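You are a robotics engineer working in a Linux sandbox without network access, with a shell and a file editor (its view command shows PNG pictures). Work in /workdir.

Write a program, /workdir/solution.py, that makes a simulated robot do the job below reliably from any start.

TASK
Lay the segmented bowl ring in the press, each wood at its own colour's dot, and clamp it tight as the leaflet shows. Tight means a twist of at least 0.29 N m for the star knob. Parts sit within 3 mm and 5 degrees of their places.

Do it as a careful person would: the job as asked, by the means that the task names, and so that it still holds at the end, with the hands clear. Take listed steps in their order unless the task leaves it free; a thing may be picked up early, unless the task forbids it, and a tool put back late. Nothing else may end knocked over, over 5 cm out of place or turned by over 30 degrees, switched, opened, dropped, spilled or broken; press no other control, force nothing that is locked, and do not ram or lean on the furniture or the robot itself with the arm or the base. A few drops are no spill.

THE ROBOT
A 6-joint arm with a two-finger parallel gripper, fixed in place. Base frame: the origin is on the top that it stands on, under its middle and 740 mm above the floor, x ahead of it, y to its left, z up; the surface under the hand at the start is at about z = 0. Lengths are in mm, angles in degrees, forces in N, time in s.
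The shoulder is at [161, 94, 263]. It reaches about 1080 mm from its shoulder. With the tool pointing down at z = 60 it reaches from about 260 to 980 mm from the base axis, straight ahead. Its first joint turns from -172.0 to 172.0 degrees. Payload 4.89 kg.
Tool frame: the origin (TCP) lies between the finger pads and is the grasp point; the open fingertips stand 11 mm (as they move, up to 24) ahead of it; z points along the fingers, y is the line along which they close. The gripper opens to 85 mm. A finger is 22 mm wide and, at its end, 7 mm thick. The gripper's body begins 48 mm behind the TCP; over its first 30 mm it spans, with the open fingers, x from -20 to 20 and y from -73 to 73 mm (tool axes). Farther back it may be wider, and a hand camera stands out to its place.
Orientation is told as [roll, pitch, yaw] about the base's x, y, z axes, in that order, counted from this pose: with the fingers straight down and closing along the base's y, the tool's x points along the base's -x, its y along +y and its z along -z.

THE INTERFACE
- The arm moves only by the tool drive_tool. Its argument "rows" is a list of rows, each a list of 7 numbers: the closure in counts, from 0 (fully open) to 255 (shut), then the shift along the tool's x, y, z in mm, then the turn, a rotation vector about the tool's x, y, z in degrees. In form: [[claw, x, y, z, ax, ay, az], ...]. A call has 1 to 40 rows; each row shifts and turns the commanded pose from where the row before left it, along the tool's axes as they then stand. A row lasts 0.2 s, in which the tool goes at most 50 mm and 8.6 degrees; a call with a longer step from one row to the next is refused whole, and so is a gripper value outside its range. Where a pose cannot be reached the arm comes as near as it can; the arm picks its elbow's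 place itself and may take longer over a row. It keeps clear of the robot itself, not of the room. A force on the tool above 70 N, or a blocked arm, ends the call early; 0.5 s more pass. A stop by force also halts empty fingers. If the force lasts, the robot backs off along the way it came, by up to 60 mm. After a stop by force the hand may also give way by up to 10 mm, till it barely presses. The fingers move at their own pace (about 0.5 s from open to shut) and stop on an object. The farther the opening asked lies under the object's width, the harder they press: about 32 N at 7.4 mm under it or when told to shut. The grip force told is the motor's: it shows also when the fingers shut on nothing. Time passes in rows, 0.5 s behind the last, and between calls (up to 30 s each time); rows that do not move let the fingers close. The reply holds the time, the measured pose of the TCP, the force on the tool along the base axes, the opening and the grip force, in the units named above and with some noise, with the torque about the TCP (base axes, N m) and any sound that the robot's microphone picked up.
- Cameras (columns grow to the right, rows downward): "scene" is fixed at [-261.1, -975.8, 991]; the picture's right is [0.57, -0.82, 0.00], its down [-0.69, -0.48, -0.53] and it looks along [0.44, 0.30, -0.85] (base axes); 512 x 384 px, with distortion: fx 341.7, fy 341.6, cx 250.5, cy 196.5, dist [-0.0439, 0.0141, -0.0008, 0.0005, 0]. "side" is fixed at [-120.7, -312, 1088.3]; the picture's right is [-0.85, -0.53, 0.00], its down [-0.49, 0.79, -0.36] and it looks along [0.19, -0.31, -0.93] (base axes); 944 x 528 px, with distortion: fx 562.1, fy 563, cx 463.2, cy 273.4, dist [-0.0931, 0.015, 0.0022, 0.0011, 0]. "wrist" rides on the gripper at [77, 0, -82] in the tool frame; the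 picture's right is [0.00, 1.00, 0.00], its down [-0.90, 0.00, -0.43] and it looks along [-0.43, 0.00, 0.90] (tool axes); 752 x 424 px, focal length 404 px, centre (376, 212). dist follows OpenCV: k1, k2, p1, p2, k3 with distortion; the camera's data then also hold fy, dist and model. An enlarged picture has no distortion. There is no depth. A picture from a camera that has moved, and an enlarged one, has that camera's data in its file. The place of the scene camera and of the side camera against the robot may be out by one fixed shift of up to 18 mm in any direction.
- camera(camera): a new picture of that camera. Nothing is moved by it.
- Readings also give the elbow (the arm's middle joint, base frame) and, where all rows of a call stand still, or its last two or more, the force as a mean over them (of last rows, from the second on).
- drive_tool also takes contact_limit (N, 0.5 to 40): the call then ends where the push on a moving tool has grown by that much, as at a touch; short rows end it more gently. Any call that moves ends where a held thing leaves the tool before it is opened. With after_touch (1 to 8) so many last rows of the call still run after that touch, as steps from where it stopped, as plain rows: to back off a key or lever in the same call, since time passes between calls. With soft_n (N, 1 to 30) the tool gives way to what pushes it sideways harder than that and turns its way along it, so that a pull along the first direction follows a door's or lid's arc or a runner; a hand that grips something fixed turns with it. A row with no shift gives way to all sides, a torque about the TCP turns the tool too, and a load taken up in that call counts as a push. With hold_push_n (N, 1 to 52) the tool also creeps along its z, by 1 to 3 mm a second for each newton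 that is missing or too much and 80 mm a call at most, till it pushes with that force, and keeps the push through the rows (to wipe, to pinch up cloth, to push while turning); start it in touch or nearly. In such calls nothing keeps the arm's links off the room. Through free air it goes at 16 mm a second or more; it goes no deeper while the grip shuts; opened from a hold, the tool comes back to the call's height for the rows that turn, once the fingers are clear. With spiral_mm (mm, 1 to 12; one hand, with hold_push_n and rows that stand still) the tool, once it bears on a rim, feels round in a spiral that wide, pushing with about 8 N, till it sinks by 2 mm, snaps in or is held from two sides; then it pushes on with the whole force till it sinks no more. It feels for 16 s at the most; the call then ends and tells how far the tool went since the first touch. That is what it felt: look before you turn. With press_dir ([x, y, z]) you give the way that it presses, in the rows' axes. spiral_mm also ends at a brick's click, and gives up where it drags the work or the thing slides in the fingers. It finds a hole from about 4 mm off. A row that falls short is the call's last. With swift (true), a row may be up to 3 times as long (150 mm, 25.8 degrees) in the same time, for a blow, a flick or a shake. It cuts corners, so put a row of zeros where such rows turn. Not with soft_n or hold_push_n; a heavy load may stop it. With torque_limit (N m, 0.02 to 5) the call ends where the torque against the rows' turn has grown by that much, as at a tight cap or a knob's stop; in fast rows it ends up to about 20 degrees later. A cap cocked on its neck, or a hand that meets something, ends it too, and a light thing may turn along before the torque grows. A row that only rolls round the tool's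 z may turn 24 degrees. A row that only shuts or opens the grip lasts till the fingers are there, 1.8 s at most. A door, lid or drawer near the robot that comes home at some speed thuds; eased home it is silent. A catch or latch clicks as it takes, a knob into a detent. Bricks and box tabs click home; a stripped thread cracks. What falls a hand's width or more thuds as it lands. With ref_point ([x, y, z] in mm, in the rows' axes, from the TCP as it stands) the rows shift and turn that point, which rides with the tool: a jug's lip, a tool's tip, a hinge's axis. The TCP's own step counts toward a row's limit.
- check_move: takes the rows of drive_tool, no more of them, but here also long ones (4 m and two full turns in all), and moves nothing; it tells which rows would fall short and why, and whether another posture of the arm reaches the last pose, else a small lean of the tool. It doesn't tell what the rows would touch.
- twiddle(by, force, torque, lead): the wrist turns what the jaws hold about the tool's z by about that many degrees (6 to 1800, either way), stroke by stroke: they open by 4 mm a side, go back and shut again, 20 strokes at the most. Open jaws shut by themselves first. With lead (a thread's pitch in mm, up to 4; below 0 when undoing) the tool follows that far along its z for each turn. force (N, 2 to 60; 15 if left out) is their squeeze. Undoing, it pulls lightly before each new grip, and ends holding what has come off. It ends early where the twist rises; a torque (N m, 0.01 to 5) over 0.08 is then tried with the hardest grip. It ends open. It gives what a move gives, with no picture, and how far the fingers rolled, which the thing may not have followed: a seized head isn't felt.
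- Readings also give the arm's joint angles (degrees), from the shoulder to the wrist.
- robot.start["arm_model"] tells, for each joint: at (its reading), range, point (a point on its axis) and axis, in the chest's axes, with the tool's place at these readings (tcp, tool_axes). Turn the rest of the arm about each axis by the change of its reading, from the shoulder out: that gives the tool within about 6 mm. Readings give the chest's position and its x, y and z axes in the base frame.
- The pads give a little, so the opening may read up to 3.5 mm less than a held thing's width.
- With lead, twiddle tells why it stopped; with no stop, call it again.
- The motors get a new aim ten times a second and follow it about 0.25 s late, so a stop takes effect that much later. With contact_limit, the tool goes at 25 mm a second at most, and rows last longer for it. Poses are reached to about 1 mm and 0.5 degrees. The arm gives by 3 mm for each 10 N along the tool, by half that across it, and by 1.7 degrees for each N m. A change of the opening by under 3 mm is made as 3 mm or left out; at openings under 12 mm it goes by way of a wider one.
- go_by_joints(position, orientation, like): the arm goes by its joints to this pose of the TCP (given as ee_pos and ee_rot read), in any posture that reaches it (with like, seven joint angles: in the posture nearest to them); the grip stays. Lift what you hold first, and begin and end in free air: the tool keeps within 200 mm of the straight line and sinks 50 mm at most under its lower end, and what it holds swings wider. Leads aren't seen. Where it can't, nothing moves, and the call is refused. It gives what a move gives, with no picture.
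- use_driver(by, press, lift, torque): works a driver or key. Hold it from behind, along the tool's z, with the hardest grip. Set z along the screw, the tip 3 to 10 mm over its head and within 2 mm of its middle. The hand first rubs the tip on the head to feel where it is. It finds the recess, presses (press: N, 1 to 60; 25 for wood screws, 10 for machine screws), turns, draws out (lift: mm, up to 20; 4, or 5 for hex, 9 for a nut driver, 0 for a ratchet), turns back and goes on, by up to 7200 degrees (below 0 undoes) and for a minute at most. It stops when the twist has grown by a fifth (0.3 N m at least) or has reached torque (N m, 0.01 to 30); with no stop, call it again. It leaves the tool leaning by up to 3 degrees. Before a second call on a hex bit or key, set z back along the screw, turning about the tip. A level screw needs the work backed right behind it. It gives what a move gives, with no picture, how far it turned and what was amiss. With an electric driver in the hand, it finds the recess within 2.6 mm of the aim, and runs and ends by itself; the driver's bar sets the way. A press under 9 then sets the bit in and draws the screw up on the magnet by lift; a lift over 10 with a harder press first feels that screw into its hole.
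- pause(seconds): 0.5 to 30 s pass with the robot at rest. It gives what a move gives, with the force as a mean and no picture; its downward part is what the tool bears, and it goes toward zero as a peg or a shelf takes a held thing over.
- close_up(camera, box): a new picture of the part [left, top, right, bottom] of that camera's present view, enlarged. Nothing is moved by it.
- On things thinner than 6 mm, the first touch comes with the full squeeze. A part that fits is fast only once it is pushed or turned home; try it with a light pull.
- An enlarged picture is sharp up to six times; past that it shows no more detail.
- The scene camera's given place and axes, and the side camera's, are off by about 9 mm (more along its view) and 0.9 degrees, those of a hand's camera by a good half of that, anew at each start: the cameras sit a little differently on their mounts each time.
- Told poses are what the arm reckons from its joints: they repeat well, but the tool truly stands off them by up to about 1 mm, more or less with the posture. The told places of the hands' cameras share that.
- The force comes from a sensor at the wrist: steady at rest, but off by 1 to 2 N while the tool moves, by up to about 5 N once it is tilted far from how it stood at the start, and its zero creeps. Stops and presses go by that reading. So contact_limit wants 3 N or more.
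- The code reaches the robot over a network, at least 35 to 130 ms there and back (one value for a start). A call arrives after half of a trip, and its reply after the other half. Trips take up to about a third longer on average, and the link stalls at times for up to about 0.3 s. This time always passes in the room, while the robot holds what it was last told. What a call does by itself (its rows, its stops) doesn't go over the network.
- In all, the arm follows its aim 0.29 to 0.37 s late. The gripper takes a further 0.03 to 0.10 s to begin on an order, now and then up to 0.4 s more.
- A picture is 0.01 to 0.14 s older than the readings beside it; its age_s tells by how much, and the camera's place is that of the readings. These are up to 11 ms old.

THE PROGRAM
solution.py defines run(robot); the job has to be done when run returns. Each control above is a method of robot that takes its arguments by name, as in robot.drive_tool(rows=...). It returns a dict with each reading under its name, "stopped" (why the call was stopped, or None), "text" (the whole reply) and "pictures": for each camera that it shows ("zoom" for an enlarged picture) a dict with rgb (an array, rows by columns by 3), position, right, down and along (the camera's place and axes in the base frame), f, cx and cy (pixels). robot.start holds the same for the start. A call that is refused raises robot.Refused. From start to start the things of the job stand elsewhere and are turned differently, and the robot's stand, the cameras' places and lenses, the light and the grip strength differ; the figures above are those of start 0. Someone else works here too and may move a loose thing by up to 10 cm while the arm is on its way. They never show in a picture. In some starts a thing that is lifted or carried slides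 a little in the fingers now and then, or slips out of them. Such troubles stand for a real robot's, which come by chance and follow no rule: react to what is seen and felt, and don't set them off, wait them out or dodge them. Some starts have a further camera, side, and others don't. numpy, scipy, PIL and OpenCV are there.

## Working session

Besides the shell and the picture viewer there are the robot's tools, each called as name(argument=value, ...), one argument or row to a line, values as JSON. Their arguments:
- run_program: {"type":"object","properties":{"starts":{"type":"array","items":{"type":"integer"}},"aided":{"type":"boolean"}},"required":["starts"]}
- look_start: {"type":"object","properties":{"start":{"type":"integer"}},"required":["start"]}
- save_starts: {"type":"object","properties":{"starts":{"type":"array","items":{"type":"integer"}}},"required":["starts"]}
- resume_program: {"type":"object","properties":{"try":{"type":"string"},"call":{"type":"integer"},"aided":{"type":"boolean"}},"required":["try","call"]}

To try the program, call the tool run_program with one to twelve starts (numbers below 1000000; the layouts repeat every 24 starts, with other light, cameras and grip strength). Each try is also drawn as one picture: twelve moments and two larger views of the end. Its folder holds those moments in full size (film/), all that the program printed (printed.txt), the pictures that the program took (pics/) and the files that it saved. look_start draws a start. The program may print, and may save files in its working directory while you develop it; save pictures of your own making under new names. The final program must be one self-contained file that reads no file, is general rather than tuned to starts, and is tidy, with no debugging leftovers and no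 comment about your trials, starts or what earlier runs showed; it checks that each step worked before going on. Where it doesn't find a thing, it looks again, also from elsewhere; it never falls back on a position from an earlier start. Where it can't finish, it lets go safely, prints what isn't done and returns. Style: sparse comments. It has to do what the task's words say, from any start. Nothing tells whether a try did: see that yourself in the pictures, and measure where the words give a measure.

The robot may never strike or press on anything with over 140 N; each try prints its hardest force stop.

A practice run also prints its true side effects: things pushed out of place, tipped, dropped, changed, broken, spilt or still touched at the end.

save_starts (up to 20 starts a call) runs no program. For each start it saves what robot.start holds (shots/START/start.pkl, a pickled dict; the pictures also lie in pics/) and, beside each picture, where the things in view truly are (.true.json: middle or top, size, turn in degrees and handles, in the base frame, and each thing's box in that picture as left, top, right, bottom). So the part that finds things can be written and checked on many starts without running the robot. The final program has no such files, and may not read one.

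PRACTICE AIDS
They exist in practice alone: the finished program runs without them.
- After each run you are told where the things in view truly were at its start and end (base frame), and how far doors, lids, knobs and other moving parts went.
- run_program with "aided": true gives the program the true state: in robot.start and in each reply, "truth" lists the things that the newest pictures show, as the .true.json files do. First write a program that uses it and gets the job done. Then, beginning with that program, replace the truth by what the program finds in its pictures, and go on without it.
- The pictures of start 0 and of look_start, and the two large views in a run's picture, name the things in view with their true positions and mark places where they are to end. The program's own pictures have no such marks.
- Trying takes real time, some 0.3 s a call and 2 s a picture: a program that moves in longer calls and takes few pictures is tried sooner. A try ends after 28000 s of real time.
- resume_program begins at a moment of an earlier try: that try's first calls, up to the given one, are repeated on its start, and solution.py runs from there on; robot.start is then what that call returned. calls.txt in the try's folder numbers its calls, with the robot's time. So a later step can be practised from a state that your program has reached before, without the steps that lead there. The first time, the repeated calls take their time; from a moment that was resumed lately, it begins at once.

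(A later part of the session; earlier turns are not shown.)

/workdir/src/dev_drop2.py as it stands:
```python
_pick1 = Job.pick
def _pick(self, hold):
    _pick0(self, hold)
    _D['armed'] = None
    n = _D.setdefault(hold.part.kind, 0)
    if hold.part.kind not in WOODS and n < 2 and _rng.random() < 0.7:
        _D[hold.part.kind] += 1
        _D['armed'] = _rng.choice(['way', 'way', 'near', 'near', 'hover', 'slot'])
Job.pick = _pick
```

```bash
cd /workdir; ls; cat build.sh; wc -l src/*.py; cat src/f_room.py
```

```text
__pycache__
base.py
build.sh
explore1.py
explore2.py
explore3.py
pics
runs
shots
solution.py
src
start0
tmp
#!/bin/sh
cd /workdir
case "$1" in
  final) cat src/[a-z]_*.py > solution.py;;
  drop) cat src/[a-z]_*.py src/dev_rec.py src/dev_drop.py > solution.py;;
  drop2) cat src/[a-z]_*.py src/dev_rec.py src/dev_drop.py src/dev_drop2.py > solution.py;;
  *) cat src/[a-z]_*.py src/dev_rec.py > solution.py;;
esac
python -m py_compile solution.py && wc -l solution.py
   97 src/a_geom.py
  168 src/b_arm.py
  109 src/c_view.py
  107 src/d_press.py
   32 src/dev_drop.py
    9 src/dev_drop2.py
   50 src/dev_gather.py
   34 src/dev_probe.py
   94 src/dev_rec.py
   60 src/dev_try1.py
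   27 src/dev_try2.py
   17 src/dev_try3.py
  263 src/e_parts.py
  254 src/f_room.py
  146 src/g_hold.py
  404 src/h_job.py
 1871 total
def solid(*faces):
    """A convex solid, from (normal, point) pairs, as a fixed number of planes."""
    planes = [[*normal, -normal @ point] for normal, point in faces]
    return np.array(planes + planes[:1] * (13 - len(planes)))


def post(middle, radius, top, yaw=0.0, sides=12):
    normals = heading(yaw + np.arange(sides) * 360 / sides)
    return solid((UP, top * UP), *((n, middle + radius * n) for n in normals))


@lru_cache(200)
def part_solids(part):
    if part.kind in WOODS:
        ends = [(heading(s * 105.0), np.array([SEG_DEPTH / 2, s * SEG_LONG / 2, 0])) for s in (1, -1)]
        flats = [(s * np.eye(3)[i], s * SEGMENT.size / 2) for s in (1, -1) for i in (0, 2)]
        return [solid(*((part.R @ n, part.p + part.R @ q) for n, q in ends + flats))]
    top = part.outline()[:, 2].max()
    if part.kind == "disc":
        return [post(part.p, 76, top - 20), post(part.p, 23, top)]
    return [post(part.p, part.radius(), top)]


def hand_spheres(opening):
    """Spheres (x, y, z, radius) round the fingers, the gripper and its camera, with a margin."""
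    half, tip = opening / 2, finger_reach(opening)
    knee, spheres = min(half + 22, 66), []
    for side in (1, -1):
        spheres += [(x, side * (half + y), tip - back, 1.5) for x in np.linspace(-11, 11, 6)
                    for y, back in ((0, 0), (7, 0), (13, 6), (13, 20), (0, 14))]
        spheres += [(x, side * y, z, 14) for x in (-9, 9)
                    for y, z in ((half + 5, tip - 38), (knee, tip - 48), ((knee + 58) / 2, (tip - 120) / 2), (58, -72))]
    spheres += [(0, 0, z, 48) for z in range(-78, -230, -28)]
    return np.array(spheres + [(82, 0, -92, 38), (55, 0, -112, 30)], float)


class Leaflet:
    """The leaning leaflet behind the press, found as the bright sheet at one of the plate's sides."""

    def __init__(self, views, press):
        across, up = np.linspace(-0.47, 0.47, 18) * LEAFLET_WIDTH, np.linspace(0.05, 0.7, 8)
        slope = np.array([LEAFLET_RUN, 0, LEAFLET_HEIGHT])
        sides = [t * slope + (0, s * LEAFLET_WIDTH / 2, 0) for s in (1, -1) for t in up]
        rim = np.array([(0, y, 0) for y in across] + sides)
        inward = np.array([unit(slope)] * len(across) + [(0, -s, 0) for s in (1, -1) for _ in up])
        outward = np.array([(-1, 0, 0)] * len(across) + [(0, s, 0) for s in (1, -1) for _ in up])

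        def place(x):
            R = turn(x[..., 2:] * UP)
            return press.centre + x[..., :1] * R[..., 0] + x[..., 1:2] * R[..., 1], R

        def score(x, blur):
            p, R = place(x)
            within, beyond = (p[:, None] + (rim + blur * way) @ R.transpose(0, 2, 1) for way in (inward, outward))
            total = count = 0.0
            for view in views:
                seen = view.sees(within) & view.sees(beyond)
                step = view.sample(view.log[..., 2], within) - view.sample(view.log[..., 2], beyond)
                total, count = total + (seen * np.clip(step, -0.2, 0.3)).sum(axis=1), count + seen.sum(axis=1)
            return total / (count + 2 * len(rim)) / 0.3

        tries = np.array([(a, y, press.yaw + side + yaw) for a in range(135, 300, 15) for y in range(-240, 241, 30)
                          for side in range(0, 360, 90) for yaw in (-6, 0, 6)], float)
        starts = [tries[k] for blur in (18, 9) for k in np.argsort(-score(tries, blur))[:7]]
        fits = [climb(score, start, (10, 20, 3), (14, 10, 8, 6, 4, 4, 3)) for start in starts]
        x, self.score = max(fits, key=lambda fit: fit[1])
        self.p, self.R = place(x)
        self.ahead = max(heading(press.bearings()[::3]), key=lambda way: way @ self.R[:, 0])

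    def corners(self, margin):
        side = [(-margin, 0), (LEAFLET_RUN - margin, LEAFLET_HEIGHT + margin),
                (LEAFLET_DEPTH, LEAFLET_HEIGHT), (LEAFLET_DEPTH, 0)]
        return self.p + np.array([(x, s * (LEAFLET_WIDTH / 2 + margin), z) for x, z in side for s in (1, -1)]) @ self.R.T

    def solids(self):
        """The leaflet, and the wall that is taken to stand right behind it."""
        ahead, left = self.R[:, 0], self.R[:, 1]
        face = unit(UP * LEAFLET_RUN - ahead * LEAFLET_HEIGHT)
        ends = [(s * left, self.p + s * (LEAFLET_WIDTH / 2 + 1) * left) for s in (1, -1)]
        return [solid((face, self.p + 2 * face), (UP, (LEAFLET_HEIGHT + 8) * UP), *ends),
                solid((-self.ahead, max(self.corners(0), key=lambda p: p @ self.ahead) - 8 * self.ahead))]


class Room:
    """What is known of the table: the press, the leaflet, the loose parts and other people's things."""

    def __init__(self, kin):
        self.kin = kin
        self.press = self.axis = self.leaflet = self.clutter = self.area = None
        self.parts, self.placed, self.fallen = [], {}, []

    def solids(self, without):
        found = [solid((UP, 0 * UP))]
        if self.press:
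            centre, yaw = self.press.centre, self.press.yaw
            found += [post(centre, PLATE_HALF, PLATE_TOP, yaw, 4), post(centre, 96, FENCE_TOP, yaw),
                      post(centre, ROD_RADIUS + 8, ROD_TOP + 2)]
        if self.leaflet:
            found += self.leaflet.solids()
        parts = [part for part in [*self.parts, *self.placed.values()] if part is not without]
        return found + [planes for part in parts for planes in part_solids(part)]

    def distance(self, points, without=None, table=True):
        """How far, at least, the points are from all that is known."""
        flat = points.reshape(-1, 3).astype(np.float32)
        least = np.full(len(flat), np.inf, np.float32)
        for planes in np.array(self.solids(without)[0 if table else 1:], np.float32):
            least = np.minimum(least, (planes[:, :3] @ flat.T + planes[:, 3:]).max(axis=0))
        if self.clutter is not None:
            corner, pitch, gaps = self.clutter
            beside = map_coordinates(gaps, (flat[:, :2] - corner).T / pitch, order=1, mode="nearest")
            least = np.minimum(least, np.maximum(beside, flat[:, 2] - CLUTTER_HEIGHT))
        return least.reshape(points.shape[:-1])

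    def clearance(self, p, R, spheres, without=None):
        """The least gap round the hand and the arm at each pose; far below zero where it is out of reach."""
        ok, arm = self.kin.solve(p, R)
        points = np.concatenate([p[:, None] + spheres[:, :3] @ R.transpose(0, 2, 1), arm], 1)
        gaps = self.distance(points, without) - np.r_[spheres[:, 3], np.full(arm.shape[1], ARM_RADIUS)]
        return np.where(ok, np.minimum(gaps.min(axis=1), SWING_LIMIT - np.abs(self.kin.swing(p, R))), -1000.0)

    def detours(self, start, goal, laden):
        """Lists of stops from start to goal, the shortest first; a load stays low and off the press where it can."""
        (p0, _), (p1, _) = start, goal
        centre = self.press.centre if self.press else (p0 + p1) / 2
        vias = [(p0 + p1) / 2, *(centre + r * heading(a) for r in (125, 240) for a in range(0, 360, 45))]
        heights = [min(p0[2], p1[2]) + 16, *(max(p0[2], p1[2]) + np.array([0, 30, 70, 140, 240]))]
        options = [([], 1.0)]
        for via, z, lift, square in product(vias, heights, (0, 1), (0, 1)):
            if (not lift or z > p0[2] + 1) and (not square or abs(z - p1[2]) > 1):
                last = at_height(p1, z) if z > p1[2] else at_height(via, p1[2])
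                points = [at_height(p0, z)] * lift + [at_height(via, z)] + [last] * square
                options += [(points, delay) for delay in (1.0, 8.0, 0.12)]

        def cost(option):
            points = np.array([p0, *option[0], p1])
            lengths, middles = np.linalg.norm(np.diff(points, axis=0), axis=1), (points[1:] + points[:-1]) / 2
            over = np.linalg.norm((middles - centre)[:, :2], axis=1) < 130
            return lengths @ (1 + laden * (middles[:, 2] / 100 + over)) + 15 * len(points) + 150 * (option[1] != 1)

        return (self.kin.stops(start, points, goal, delay) for points, delay in sorted(options, key=cost)[:500])

    def routes(self, start, goal, spheres, laden):
        """Routes that keep a margin from everything, except near their ends where there is less room."""
        ends, axes = map(np.array, zip(start, goal))
        gaps = self.clearance(ends, axes, spheres)

        def is_free(*stops):
            p, R = self.kin.path(stops, 14.0)
            away = np.maximum(np.linalg.norm(p[:, None] - ends, axis=2) - 30, 0)
            least = np.clip((gaps - 1 + 0.15 * away).min(axis=1), -25, MARGIN)
            return all((self.clearance(p[part], R[part], spheres) >= least[part]).all()
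                       for part in (slice(None, None, 5), slice(None)))

        for leaving, coming in product((0, 1), repeat=2):
            first, last = backed(start, 90 * leaving), backed(goal, 90 * coming)
            if gaps[1] >= 0 and (not leaving or is_free(start, first)) and (not coming or is_free(goal, last)):
                yield from ([first] * leaving + stops + [goal] * coming
                            for stops in self.detours(first, last, laden) if is_free(first, *stops))

    def mask(self, view):
        ring = self.press.centre + 100 * heading(np.arange(0, 360, 30.0)) + 45 * UP
        strays = [part.outline() for part in self.parts if part.astray]
        for corners in (self.leaflet.corners(6), self.press.corners(), ring, *strays):
            view.hide(corners)

    def notice(self, view, middle, half):
        """Brings the loose parts up to date within a square of the table; returns those that this picture fixed."""
        kinds = [kind for kind in SHAPES if kind not in self.placed]
        unmasked = view.open.copy()
        self.mask(view)
        seen = [part for part in find_parts(view, kinds, middle, half)
                if (part.p - self.press.centre) @ self.axis < WORK_SPAN]
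        unseen = []
        view.open = unmasked
        for old in self.parts:
            if old.astray or np.abs(old.p - middle)[:2].max() > half or view.sees(old.outline()).mean() < 0.8:
                unseen.append(old)
                continue
            twins = [part for part in seen if part.kind == old.kind and apart(part.p, old.p) < 8]
            again = twins[0] if twins else old.refit([view], sliding(2, 4 * (old.kind not in ("disc", "collar"))))
            if again.scale < 0.8 * old.scale and again.score > 0.25:
                unseen.append(old)
            elif again.score > 0.42 and not twins:
                seen.append(again)
        self.parts = []
        for part in sorted(seen + unseen, key=lambda part: -part.astray - part.score - 0.1 * part.scale):
            if not any(part.overlaps(other) for other in self.parts):
                self.parts.append(part)
        return seen

    def notice_fallen(self, views, kind, middle, goals, least):
        """Looks round a place for a part that may lie anyhow, on top of anything that is known."""
        def merit(part):
            """A match counts less where the same one led nowhere before."""
            return part.score - 0.06 * min(sum(np.linalg.norm(part.p - p) < 12 for p in self.fallen), 2)

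        def homes(part):
            return [name for name, (p, _) in goals if np.linalg.norm(p - part.p) < 3.5 and part.upright()]

        for view in views:
            view.hide(self.leaflet.corners(6))
        points, heights = grid(middle, 156, 6, 0).reshape(-1, 3), np.arange(1, 80, 2.0)
        points = points[np.linalg.norm(points - self.press.centre, axis=1) > SHAPES[kind].size[0] / 2 - 5]
        floors = ((self.distance(points[:, None] + heights[:, None] * UP) < 0) * (heights + 1)).max(axis=1)
        guesses = [pose for _, pose in goals][:6 if kind in WOODS else 1]
        fits = [part for part in find_fallen(views, kind, points + floors[:, None] * UP, guesses)
                if merit(part) > least and (self.distance(part.p) > 3 or apart(part.p, self.press.centre) < 8)]
        if not fits:
            return None
        part = max(fits, key=lambda part: merit(part) + 0.05 * bool(homes(part)))
        self.fallen.append(part.p)
        standing = Part(kind, at_height(part.p, part.shape.size[2] / 2), turn(bearing(part.R[:, 0]) * UP))
        standing = standing.refit(views, sliding(1.5, 4))
        part = standing if standing.score > part.score - 0.03 and part.bottom() < 5 else replace(part, astray=True)
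        if homes(part):
            self.placed[homes(part)[0]] = part
        else:
            self.parts.append(part)
        return part

    def map_clutter(self, views):
        """Coloured things that are no part of the job; their height isn't seen, so they count as tall."""
        pitch = 5.0
        points = grid(self.press.centre, 800, pitch, 10.0)
        seen = np.array([view.sees(points) for view in views])
        coloured = np.array([view.sample(view.coloured, points) > 0.5 for view in views])
        taken = (seen & coloured).sum(axis=0) > 0.7 * seen.sum(axis=0)
        for part in self.parts:
            taken &= np.linalg.norm((points - part.p)[..., :2], axis=2) > part.radius() + 14
        taken = cv2.morphologyEx(taken.astype(np.uint8), cv2.MORPH_CLOSE, np.ones((3, 3)))
        _, labels, stats, _ = cv2.connectedComponentsWithStats(cv2.morphologyEx(taken, cv2.MORPH_OPEN, np.ones((2, 2))))
        taken = (labels > 0) & (stats[labels, cv2.CC_STAT_AREA] * pitch**2 > 2500)
        gaps = cv2.distanceTransform((~taken).astype(np.uint8), cv2.DIST_L2, 5) * pitch
        self.clutter = (points[0, 0, :2], pitch, gaps - pitch)

    def free_spots(self, part):
        """Roomy places on the table, between things that were seen to stand on it, the best first."""
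        points = grid(self.press.centre, 600, 20, 5.0).reshape(-1, 3)
        inside = np.array([cv2.pointPolygonTest(self.area, (x, y), True) for x, y, _ in points.tolist()])
        points = points[inside > part.radius() - 15]
        room = self.distance(points, part, table=False) - part.radius()
        high = self.distance(points + 110 * UP, part, table=False)
        reach = np.linalg.norm((points - self.kin.root)[:, :2], axis=1)
        aside = wrap(bearing(points - self.kin.root) - bearing(self.press.centre - self.kin.root))
        cost = (np.linalg.norm(points - part.p, axis=1) + 8 * np.maximum(45 - room, 0) + 3 * np.maximum(90 - high, 0)
                + 5 * np.maximum(np.abs(reach - 590) - 190, 0) + 12 * np.maximum(np.abs(aside) - 14, 0))
        spots = []
        for k in np.argsort(cost):
            if room[k] > 12 and len(spots) < 8 and all(apart(points[k], spot) > 45 for spot in spots):
                spots.append(at_height(points[k], part.shape.size[2] / 2))
        return spots
```

```bash
cd /workdir; cat src/g_hold.py
```

```text
@dataclass(eq=False)
class Hold:
    """A part with the pose of the tool that grips it. Only a direct hold can set it into the press."""

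    part: Part
    pose: tuple
    width: float
    opening: float
    direct: bool
    cost: float = 0.0
    bias: np.ndarray = None  # how far off the hand camera saw the part when it was gripped

    def tool_for(self, p, R):
        change = R @ self.part.R.T
        return p + change @ (self.pose[0] - self.part.p), change @ self.pose[1]

    def standing(self, spot, R, short):
        """The tool's pose that stands the part on a spot. It may lean less by `short`, and let the part tip down."""
        z = self.tool_for(spot, R)[1][:, 2]
        R = turn(min(short, np.degrees(np.arccos(min(-z[2], 1)))) * unit(np.cross(UP, z) + 1e-9)) @ R
        return self.tool_for(at_height(spot, -(self.part.shape.skin @ R[2]).min()), R)

    def part_at(self, p, R):
        change = R @ self.pose[1].T
        return Part(self.part.kind, p + change @ (self.part.p - self.pose[0]), change @ self.part.R)

    def spheres(self):
        points = (self.part.outline()[::3] - self.pose[0]) @ self.pose[1]
        return np.r_[hand_spheres(self.width), np.c_[points, np.zeros(len(points))]]


def pinches(kind):
    """Closing axis, middle and width in the part's frame, and a cost that is 0 for a pinch that suits the press."""
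    for angle in range(0, 180, 15):
        axis = heading(angle)
        if kind in WOODS and angle:
            corners = SEGMENT.skin[np.abs(SEGMENT.skin[:, 2]) < 5]
            ends = corners[np.argsort(corners @ axis)[[0, -1]]]
            yield axis, at_height(ends.mean(axis=0), 0), (ends[1] - ends[0]) @ axis, 40 if angle % 90 in (15, 75) else 70
        else:
            yield axis, 0 * UP, 46.0 if kind == "disc" else SHAPES[kind].size[0], 0
    if kind in WOODS:
        yield UP, 0 * UP, SEG_HEIGHT, 40


def ways_to_hold(part, tilts=(0,)):
    """The fingers lean about their closing axis, which itself may be tilted; a fallen part can be stood up in them."""
    tips = {"disc": (15,), "collar": (2.5,), "knob": (6, 10)}.get(part.kind, (8, 11, 5))
    top = np.abs(part.R[2]).argmax()
    up = part.R[:, top] * np.sign(part.R[2, top])
    for (axis, middle, width, cost), side, tilt in product(pinches(part.kind), (1, -1), tilts):
        if abs(axis[top]) > 0.1:
            continue
        ahead = np.cross(up, side * part.R @ axis)
        down = turn(tilt * ahead) @ -up
        y, foot = np.cross(down, ahead), part.p + part.R @ (middle * (top == 2)) - up * part.shape.size[2] / 2
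        for lean, (rank, tip), gap in product((0, 12, -12, 22, -22, 32, 42, -42, 50), enumerate(tips), (8, 4)):
            cos, sin = np.cos(np.radians(lean)), np.sin(np.radians(lean))
            x, z = ahead * cos - down * sin, down * cos + ahead * sin
            p = foot + up * (tip + 11 * abs(sin) + abs(y @ up) * width / 2) + 9 * sin * ahead - finger_reach(width) * z
            stood = part.top(-z)
            awkward = 0 if z @ stood < -0.3 and x @ stood > -0.86 else 200 + 600 * max(z @ stood, 0)
            direct = cost == lean == tilt == 0 and part.upright() and not (part.kind in WOODS and tip < 8)
            yield Hold(part, (p, np.stack([x, y, z], -1)), width, width + 2 * gap, direct,
                       cost + 1.5 * abs(lean) + 25 * rank + 50 * (gap < 8) + awkward)


class Planner:
    """Chooses how to take a part and where to put it."""

    def __init__(self, room):
        self.room, self.kin = room, room.kin
        self.failed = []

    def goals(self, kind):
        """The places that wait for a part of this kind, each with its name and pose."""
        press = self.room.press
        if kind in WOODS:
            return [(k, press.slot(k)) for k in range(12) if press.woods[k] == kind and k not in self.room.placed]
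        poses = [(press.centre + STACK[kind] * UP, turn(a * UP)) for a in range(0, 360, 30)]
        return [] if kind in self.room.placed else [(kind, pose) for pose in poses]

    def needed(self, kind):
        return len({name for name, _ in self.goals(kind)})

    def missing(self, kind):
        return self.needed(kind) > sum(part.kind == kind for part in self.room.parts)

    def best_goal(self, hold, goals):
        """The cost of the nearest goal that the wrist can reach with this hold, and that goal."""
        p, R = map(np.array, zip(*(hold.tool_for(*pose) for _, pose in goals)))
        roll = self.kin.roll(p, R)
        cost = 0.1 * np.abs(roll - self.kin.roll(*hold.pose)) + 0.05 * np.linalg.norm(p - hold.pose[0], axis=1)
        cost[~self.kin.solve(p, R)[0] | (np.abs(roll) > self.kin.roll_limit - 2)] = np.inf
        return cost.min(), goals[cost.argmin()]

    def is_clear(self, hold, pose):
        """Whether the hand has room to come, to grip at this pose and to lift."""
        poses = [backed(pose, d) for d in (0, 7, 15, 25, 45, HOVER)] + [raised(pose, LIFT)]
        p, R = map(np.array, zip(*poses))
        return (self.room.clearance(p, R, hand_spheres(hold.opening), hold.part).min() > 0
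                and self.room.clearance(p[:1], R[:1], hand_spheres(hold.width), hold.part).min() > 0)

    def holds(self, kind, now):
        """The free holds on parts of this kind, the best first."""
        parts = sorted((part for part in self.room.parts if part.kind == kind), key=lambda part: -part.score)
        parts = [part for part in parts if part.astray] or parts[:self.needed(kind)]
        for tilts in ((0,), (10, -10)):
            holds = [hold for part in parts for hold in ways_to_hold(part, tilts)]
            yield from (hold for hold in self.ranked(holds, now) if self.is_clear(hold, hold.pose))

    def ranked(self, holds, now):
        if not holds:
            return []
        p, R = map(np.array, zip(*(hold.pose for hold in holds)))
        cost = 0.1 * np.abs(self.kin.roll(p, R) - self.kin.roll(*now))
        cost += 0.3 * np.minimum(np.linalg.norm(p - HOVER * R[..., 2] - now[0], axis=1), 60)
        cost += 8 * np.maximum(np.abs(self.kin.swing(p, R)) + MARGIN - SWING_LIMIT, 0)
        for at, axes in self.failed:
            near = np.linalg.norm(p - at, axis=1) < 25
            cost += near * (100 * ((R * axes).sum(axis=(1, 2)) > 2.85) + 50 * (R[..., 2] @ axes[:, 2] > 0.99))
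        goals, usable = self.goals(holds[0].part.kind), np.flatnonzero(self.kin.solve(p, R)[0])
        for k in usable:
            hold = holds[k]
            onward = self.best_goal(hold, goals)[0] if hold.direct else np.inf
            hold.direct = onward < np.inf
            cost[k] += hold.cost + min(onward, 220)
        return [holds[k] for k in usable[np.argsort(cost[usable])]]

    def handy_hold(self, part):
        """A hold that takes a part that lies so straight to the press, if there is one."""
        goals = self.goals(part.kind)
        return next((hold for hold in ways_to_hold(part) if hold.direct and self.kin.solve(*hold.pose)[0]
                     and self.best_goal(hold, goals)[0] < np.inf), None)

    def rests(self, hold, now):
        """Poses of the tool that stand the held part upright where it is handy, each with the hold that is to follow."""
        flip = turn([180 * (hold.part.top(-hold.pose[1][:, 2]) @ hold.part.R[:, 2] < 0), 0, 0])
        for short, spot in product((0, 22, 35, 90, 102, 180), self.room.free_spots(hold.part)):
            parts = [Part(hold.part.kind, spot, turn(yaw * UP), 0.7) for yaw in range(0, 360, 30)]
            options = [(hold.standing(spot, part.R @ flip, short), part) for part in parts]
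            options.sort(key=lambda option: abs(self.kin.roll(*option[0]) - self.kin.roll(*now)))
            options = ((pose, self.handy_hold(part)) for pose, part in options if self.is_clear(hold, raised(pose, 3)))
            yield from islice((option for option in options if option[1]), 2)
```

```bash
cd /workdir; cat src/h_job.py
```

```text
class Job:
    def __init__(self, robot):
        self.robot = robot
        self.arm = Arm(robot)
        self.room = Room(self.arm.kin)
        self.plan = Planner(self.room)
        self.hold = self.table = self.lost = None
        self.widths, self.tight = [], False

    def checked(self, stopped):
        """Passes on why a move ended early, unless the held part has gone."""
        if self.hold and self.arm.width < self.hold.width - 7:
            self.hold, self.lost = None, at_height(self.arm.p, 0)
            raise Setback("the part slipped out")
        return stopped

    def move(self, *stops):
        if self.checked(self.arm.move(*stops)):
            raise Setback("the way was blocked")

    def travel(self, goal, *beyond):
        """Goes to a pose by a free route, if there is one and the poses beyond it are in reach too."""
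        spheres = self.hold.spheres() if self.hold else hand_spheres(self.arm.opening)
        for stops in islice(self.room.routes(self.arm.aim, goal, spheres, bool(self.hold)), 3):
            if self.arm.reaches([*stops, *beyond]):
                self.move(*stops)
                return True
        return False

    def look(self):
        view = self.arm.look()
        if self.table is not None:
            view.tint(self.table)
        return view

    def look_at(self, target, distance, facing=180.0, lean=25.0):
        """A picture of the target. The camera's side faces `facing`, counted from the way out from the base."""
        self.arm.set_opening(85)
        facing += bearing(target - self.arm.kin.root)
        for more, aside in sorted(product((0, 12, 24, -25), (0, 15, -20, 40, -45, 90, -90, 180)),
                                  key=lambda option: abs(option[0]) + abs(option[1]) / 2):
            R = tool_axes(facing + aside, lean + more)
            if self.travel((target - R @ (LENS_AT + distance * LENS_AXES[:, 2]), R)):
                return self.look()
        return None

    def rise(self):
        """Lifts the hand above everything; it swings forward first where the robot's own body is in the way."""
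        arm, root = self.arm, self.arm.kin.root
        for angle in (0, 10, 20, 30):
            swing = turn(-np.sign(bearing(arm.p - root)) * angle * UP)
            p, R = root + swing @ (arm.p - root), swing @ arm.R
            if arm.reaches([(p, R), (at_height(p, 400), R)]):
                return self.move((p, R), (at_height(p, 400), R))

    def find_press(self):
        pictures = self.robot.start["pictures"]
        guesses = sorted((spot_press(View(pictures[name])) for name in pictures if name != "wrist"), key=lambda g: -g[0])
        sweep = [at_height(self.arm.kin.root, 0) + 560 * heading(a) for a in (-60, -15, 30, 75, -100)]
        self.rise()
        for guess in [place for _, place in guesses] + sweep:
            view = self.look_at(guess, 480, -125)
            score, centre = spot_press(view) if view else (0, None)
            if score > 0.15 and apart(centre, guess) > 100:
                view = self.look_at(centre, 480, -125) or view
                score, centre = spot_press(view)
            if score > 0.15 and self.measure_press(Press(view, centre)):
                self.table = self.room.press.table_colour(view)
                return
        raise Trouble("the press can't be found")

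    def measure_press(self, press):
        self.room.press, sightings = press, []
        for stance in ((310, -45, 0), (300, -135, 0), (290, 135, 25), (225, 45, 0), (260, 90, 0), (330, -90, 12)):
            view = self.look_at(press.centre + PLATE_TOP * UP, *stance)
            dots = press.find_dots(view, 20) if view else {}
            if len(dots) >= 5:
                sightings.append((view, dots))
                self.arm.mount, misfit = press.calibrate(sightings)
                if len(sightings) >= 4 and misfit < 1.0 and press.read_colours(sightings):
                    return True
        self.room.press, self.arm.mount = None, np.zeros(6)
        return False

    def overviews(self, aside=0):
        for along, facing in ((-380, 0), (-130, 0), (120, 180), (330, 180)):
            yield self.room.press.centre + along * self.room.axis, 500, facing + aside

    def survey(self):
        room, press, views = self.room, self.room.press, []
        room.axis = max(heading(press.bearings()[::3]), key=lambda way: way @ (self.arm.kin.root - press.centre))
        for aside in (0, 60, -60):
            views += [(view, where[0]) for where in self.overviews(aside) if (view := self.look_at(*where))]
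            leaflet = Leaflet([view for view, _ in views], press)
            if leaflet.score > 0.28:
                room.leaflet = leaflet
                break
        else:
            raise Trouble("the leaflet, which the hand has to keep clear of, can't be made out")
        for view, target in views:
            room.notice(view, target, 450)
        for kind in SHAPES:
            self.scan(kind, self.overviews(50))
        for view, _ in views:
            room.mask(view)
        room.map_clutter([view for view, _ in views])
        known = np.concatenate([press.corners(), room.leaflet.corners(0)[:2], *(part.outline() for part in room.parts)])
        room.area = cv2.convexHull(known[:, :2].astype(np.float32))

    def look_round(self, target):
        """Pictures of a place from two sides."""
        views = (self.look_at(target, 270, facing, 8) for facing in (-45, 135, 45))
        return list(islice(filter(None, views), 2))

    def scan(self, kind, places):
        for target, distance, facing in places:
            view = self.plan.missing(kind) and self.look_at(target, distance, facing)
            if view:
                self.room.notice(view, target, 0.8 * distance)

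    def search_fallen(self, kind, target, least, views=None):
        views = self.plan.missing(kind) and (views or self.look_round(target))
        if views:
            self.room.notice_fallen(views, kind, target, self.plan.goals(kind), least)

    def search(self, kind):
        """Looks where a part was last, then over the whole table and at the press, then at both from nearer by."""
        room, centre = self.room, self.room.press.centre
        last = centre if self.lost is None else self.lost
        views = self.look_round(last)
        if kind != "collar":  # the other parts may have tipped over and still look much as if they stood
            self.search_fallen(kind, last, 0.53, views)
        for view in views:
            room.notice(view, last, 250)
        self.scan(kind, self.overviews())
        self.search_fallen(kind, last, 0.53, views)
        self.search_fallen(kind, centre, 0.53)
        self.scan(kind, [(centre + along * room.axis + ahead * room.leaflet.ahead, 340, facing) for facing in (30, 210)
                         for ahead in (-30, -260, 180) for along in range(-480, 400, 210)])
        for way in heading(room.press.bearings()[::3]):
            self.search_fallen(kind, centre + 170 * way, 0.53)
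        self.search_fallen(kind, last, 0.42, views)
        if self.plan.goals(kind) and not any(part.kind == kind for part in room.parts):
            raise Trouble(f"no {kind} part can be found")

    def approach(self, kind):
        """Goes over a part and returns a hold on it that rests on a picture from there."""
        fresh = []
        for _ in range(20):
            hold = next(self.plan.holds(kind, self.arm.aim), None)
            if hold is None:
                break
            hover = backed(hold.pose, HOVER)
            self.arm.set_opening(hold.opening)
            if hold.part in fresh and apart(hover[0], self.arm.p) < 10 and np.sum(hover[1] * self.arm.R) > 2.97:
                return hold
            if self.travel(hover, hold.pose):
                self.lost = at_height(hold.part.p, 0)
                if hold.part.astray:
                    return hold
                hold.part.score = hold.part.scale = 0.0  # the picture from here outranks all earlier ones
                fresh = self.room.notice(self.look(), hold.part.p, 150)
                if self.plan.missing(kind) and not any(part.kind == kind for part in fresh):
                    raise Setback("the part isn't where it was")
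                if any(part.kind == kind and apart(part.p, hold.part.p) < 20 for part in fresh):
                    continue
            self.plan.failed.append(hold.pose)
        raise Setback(f"no {kind} part can be reached")

    def sight_held(self):
        """The held part's pose as the hand camera sees it: near where it should be, unless it is clearly elsewhere."""
        view, (x, y, z) = self.look(), self.arm.R.T
        part = self.hold.part_at(self.arm.p, self.arm.R)
        near = part.refit([view], [(0.7 * x, 0 * y), (0.7 * z, 0 * y)], (1, 0.7, 0.4, 0.3), pull=0.004, colour=False)
        far = part.refit([view], [(3 * x, 0 * y), (4 * z, 0 * y), (0 * y, 5 * y)], pull=0.01, colour=False)
        seen = far if far.score > near.score + 0.04 else near
        return seen, (seen.p - part.p) @ self.arm.R, np.linalg.norm(turn_between(part.R, seen.R))

    def pick(self, hold):
        arm, part = self.arm, hold.part
        self.move(backed(hold.pose, HOVER - 10))
        arm.settle(backed(hold.pose, HOVER - 10))
        arm.feel(hold.pose)
        self.room.parts.remove(part)
        widths = (19, 50) if part.kind in WOODS and not hold.direct else (hold.width - 4, hold.width + 2)
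        if np.linalg.norm(arm.p - hold.pose[0]) > 3.5 or not widths[0] < arm.grip(0) < widths[1]:
            self.plan.failed.append(hold.pose)
            arm.grip(hold.opening)
            self.move(backed(arm.aim, HOVER))
            raise Setback("the part wasn't gripped")
        y = arm.R[:, 1]
        centred = replace(part, p=part.p + y * (y @ (arm.p - hold.pose[0])), R=arm.R @ hold.pose[1].T @ part.R)
        self.hold = replace(hold, part=centred, pose=(arm.p, arm.R), width=arm.width)
        if hold.direct:
            _, self.hold.bias, turned = self.sight_held()
            self.widths += [arm.width] * (part.kind in WOODS)
            odd_width = part.kind in WOODS and abs(arm.width - np.median(self.widths)) > 0.9
            centred.astray = bool(odd_width or np.linalg.norm(self.hold.bias) > 3.2 or turned > 6)
            self.hold.direct = not centred.astray
        self.move(raised(arm.aim, LIFT))

    def check_hold(self):
        """Looks whether the part has slid between the pads since it was gripped."""
        seen, shift, turned = self.sight_held()
        slid = np.linalg.norm(shift - self.hold.bias)
        if slid > 8 or turned > 15:
            raise Setback("the part has slid too far in the fingers")
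        if slid > 1.9 or turned > 3:
            self.hold.part = Part(seen.kind, seen.p - self.arm.R @ self.hold.bias, seen.R)
            self.hold.pose = (self.arm.p, self.arm.R)

    def release(self, gap, *retreat):
        width, self.hold = self.hold.width, None
        self.arm.grip(width + 2 * gap)
        if retreat:
            self.move(*retreat)

    def lower(self, height, slack=2.0, limit=6.0):
        """Goes straight down to the height, or to a touch that comes twice at the same place."""
        arm, before = self.arm, np.inf
        while height + slack < arm.p[2] < before - 1:
            before = arm.p[2]
            self.checked(arm.feel((at_height(arm.aim[0], height), arm.aim[1]), limit))

    def set_down(self):
        """Puts the held part on a free spot of the table; after a mishap it has to be found there anew."""
        arm, hold = self.arm, self.hold
        for pose, again in islice(self.plan.rests(hold, arm.aim), 16):
            if self.travel(raised(pose, LIFT + 10), pose, again.pose):
                self.lower(pose[0][2] - 6)
                if arm.p[2] - pose[0][2] < 12:
                    self.lost = at_height(again.part.p, 0)
                    if not (hold.part.astray or hold.direct):
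                        self.room.parts.append(again.part)
                    self.release((hold.opening - hold.width) / 2, backed(arm.aim, HOVER))
                    return
                self.move(raised(pose, LIFT + 10))
        raise Trouble(f"there is no free spot for the {hold.part.kind} part")

    def seat(self, height, catch):
        """Lowers the held part, feels it in once it is within `catch`, and returns how far it stays too high."""
        arm = self.arm
        for _ in range(3):
            self.lower(height - 3, 3 + SEATED)
            before = arm.p[2]
            if height + SEATED < before < height + catch:
                self.checked(arm.wiggle(12, 3))
            if not height + SEATED < arm.p[2] < before - 1:
                break
        return arm.p[2] - height

    def wedge_in(self, goal, outward):
        """Lowers a segment outside its place, where the gap is wider, and slides it in just above the fence."""
        arm, over = self.arm, raised(goal, FENCE_TOP - PLATE_TOP + 2)
        above = (at_height(goal[0] + outward, goal[0][2] + SEG_HEIGHT + 4), goal[1])
        self.move(above)
        arm.settle(above)
        self.lower(over[0][2])
        if arm.p[2] < over[0][2] + 4:
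            self.checked(arm.feel((at_height(arm.aim[0] - outward, arm.aim[0][2]), arm.aim[1]), 12.0))
        return self.seat(goal[0][2], 10)

    def slip_on(self, goal, depth):
        self.move(raised(goal, depth + 4))
        self.arm.settle(raised(goal, depth + 4))
        return self.seat(goal[0][2], depth + 4)

    def tamp(self, top):
        """Presses on a point with the shut fingers; returns whether it bears them at that height."""
        arm, p = self.arm, top + finger_reach(0) * UP
        pose = (p, arm.kin.axes(p, -UP, np.clip(arm.kin.roll(*arm.aim), -160, 160)))
        arm.set_opening(0)
        if not self.travel(raised(pose, 35)):
            raise Setback("there is no way to the press")
        self.lower(p[2] - 5, limit=10.0)
        bears = abs(arm.p[2] - p[2]) < SEATED + 0.4
        self.move(raised(arm.aim, 35))
        return bears

    def confirm(self, k):
        """Feels whether the segment at dot k is down, and counts it as lost if it isn't."""
        if not self.tamp(self.room.press.slot(k)[0] + SEG_HEIGHT / 2 * UP):
            self.lost = at_height(self.room.placed.pop(k).p, 0)
            raise Setback("a segment isn't down in its place")

    def check_ring(self):
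        views = self.look_round(self.room.press.centre + FENCE_TOP * UP)
        for k, part in list(self.room.placed.items()):
            seen = views and Part(part.kind, *self.room.press.slot(k)).refit(views, floating(1, 1.5), (1.5, 1, 0.7, 0.4))
            if not seen or seen.score < 0.45 or np.linalg.norm(seen.p - part.p) > 4.5:
                self.confirm(k)

    def insert(self):
        arm, kind = self.arm, self.hold.part.kind
        name, pose = self.plan.best_goal(self.hold, self.plan.goals(kind))[1]
        depth = SEG_HEIGHT if kind in WOODS else ROD_TOP - Part(kind, *pose).bottom()
        if not self.travel(raised(self.hold.tool_for(*pose), depth + 13)):
            raise Setback("there is no way to the press")
        for offset in (8, 12, 16):
            self.check_hold()
            goal = self.hold.tool_for(*pose)
            left = self.wedge_in(goal, offset * pose[1][:, 0]) if kind in WOODS else self.slip_on(goal, depth)
            if left < (10 if kind in WOODS else SEATED + 1):
                self.room.placed[name] = Part(kind, *pose)
                self.release(4 if kind in WOODS else 6, raised(arm.aim, depth + 20))
                if kind in WOODS and left > SEATED:
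                    self.confirm(name)
                return
            self.move(raised(arm.aim, depth + 13 - left))
        raise Setback("the part doesn't go in")

    def tighten(self):
        """Runs the knob down stroke by stroke, and ends in small steps until the twist is there."""
        arm, kin, centre = self.arm, self.arm.kin, self.room.press.centre
        start, turned = centre + (STACK["knob"] - 6 + finger_reach(50)) * UP, 0.0
        axes = kin.axes(start, -UP, np.array(-160.0))
        arm.set_opening(64)
        if not self.travel(raised((start, axes), 30)):
            raise Setback("there is no way to the knob")
        arm.feel((start, axes))
        for _ in range(14):
            sunk = min(turned / 360 * ROD_PITCH, STACK["knob"] - KNOB_HOME)
            self.move((start - sunk * UP, kin.axes(start, -UP, kin.roll(*arm.aim))))
            arm.roll_by(-160 - kin.roll(*arm.aim))
            arm.grip(54)
            rest = arm.torque[2]
            if arm.grip(0) < 40:
                raise Trouble("the knob isn't on the rod")
            arm.drive([raised(arm.aim, -0.8)])
            arm.roll_by(320, torque_limit=0.12)
            while kin.roll(*arm.aim) < 155 and arm.torque[2] - rest < TWIST:
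                arm.roll_by(4)
            turned += kin.roll(*arm.aim) + 160
            tight = arm.torque[2] - rest >= TWIST
            arm.grip(62)
            if tight:
                self.move(raised(arm.aim, 45))
                self.tight = self.tamp(centre + (KNOB_HOME + 12) * UP)
                break
        if not self.tight:
            raise Trouble("the knob doesn't come down tight on the collar")

    def step(self, kind, doubtful):
        """Takes one part to the press, or to where it can be gripped better; returns whether it is in."""
        if self.hold:
            self.set_down()
        if self.plan.missing(kind):
            self.search(kind)
            if not self.plan.goals(kind):
                return True
        in_view = "disc" not in self.room.placed and not any(part.astray for part in self.room.parts)
        if in_view and (kind == "disc" or doubtful):
            self.check_ring()
        self.pick(self.approach(kind))
        if not self.hold.direct:
            return False
        self.insert()
        return True

    def work(self):
        self.find_press()
        self.survey()
        tries, total, doubtful = 0, 0, False
        while kind := next((kind for kind in SHAPES if self.plan.goals(kind)), None):
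            tries, total = tries + 1, total + 1
            if tries > 12 or total > 70:
                raise Trouble(f"the {kind} part can't be put in")
            try:
                if self.step(kind, doubtful):
                    tries = 0
                doubtful = False
            except Setback as why:
                print(f"{kind}: {why}")
                doubtful = apart(self.arm.p, self.room.press.centre) < PLATE_HALF
                self.room.parts = [part for part in self.room.parts if not part.astray]
        self.tighten()

    def withdraw(self):
        """Lets go of what the hand still holds, and takes the hand away."""
        with suppress(Trouble, Setback, self.robot.Refused):
            if self.hold:
                self.set_down()
        with suppress(Setback, self.robot.Refused):
            if self.hold:
                self.lower(0.0)
                self.release(4)
        with suppress(Setback, self.robot.Refused):
            any(self.travel(way(self.arm.aim, distance)) for distance in (90, 40) for way in (backed, raised))

    def left_to_do(self):
        if not self.room.press:
            return "the whole job"
        waiting = [f"{self.plan.needed(kind)} x {kind}" for kind in SHAPES if self.plan.needed(kind)]
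        return ", ".join(waiting + ["the tightening"])


def run(robot):
    job = Job(robot)
    try:
        job.work()
    except (Trouble, Setback, robot.Refused) as why:
        print(f"Stopped: {why}. Not done: {job.left_to_do()}.")
    finally:
        job.withdraw()
```

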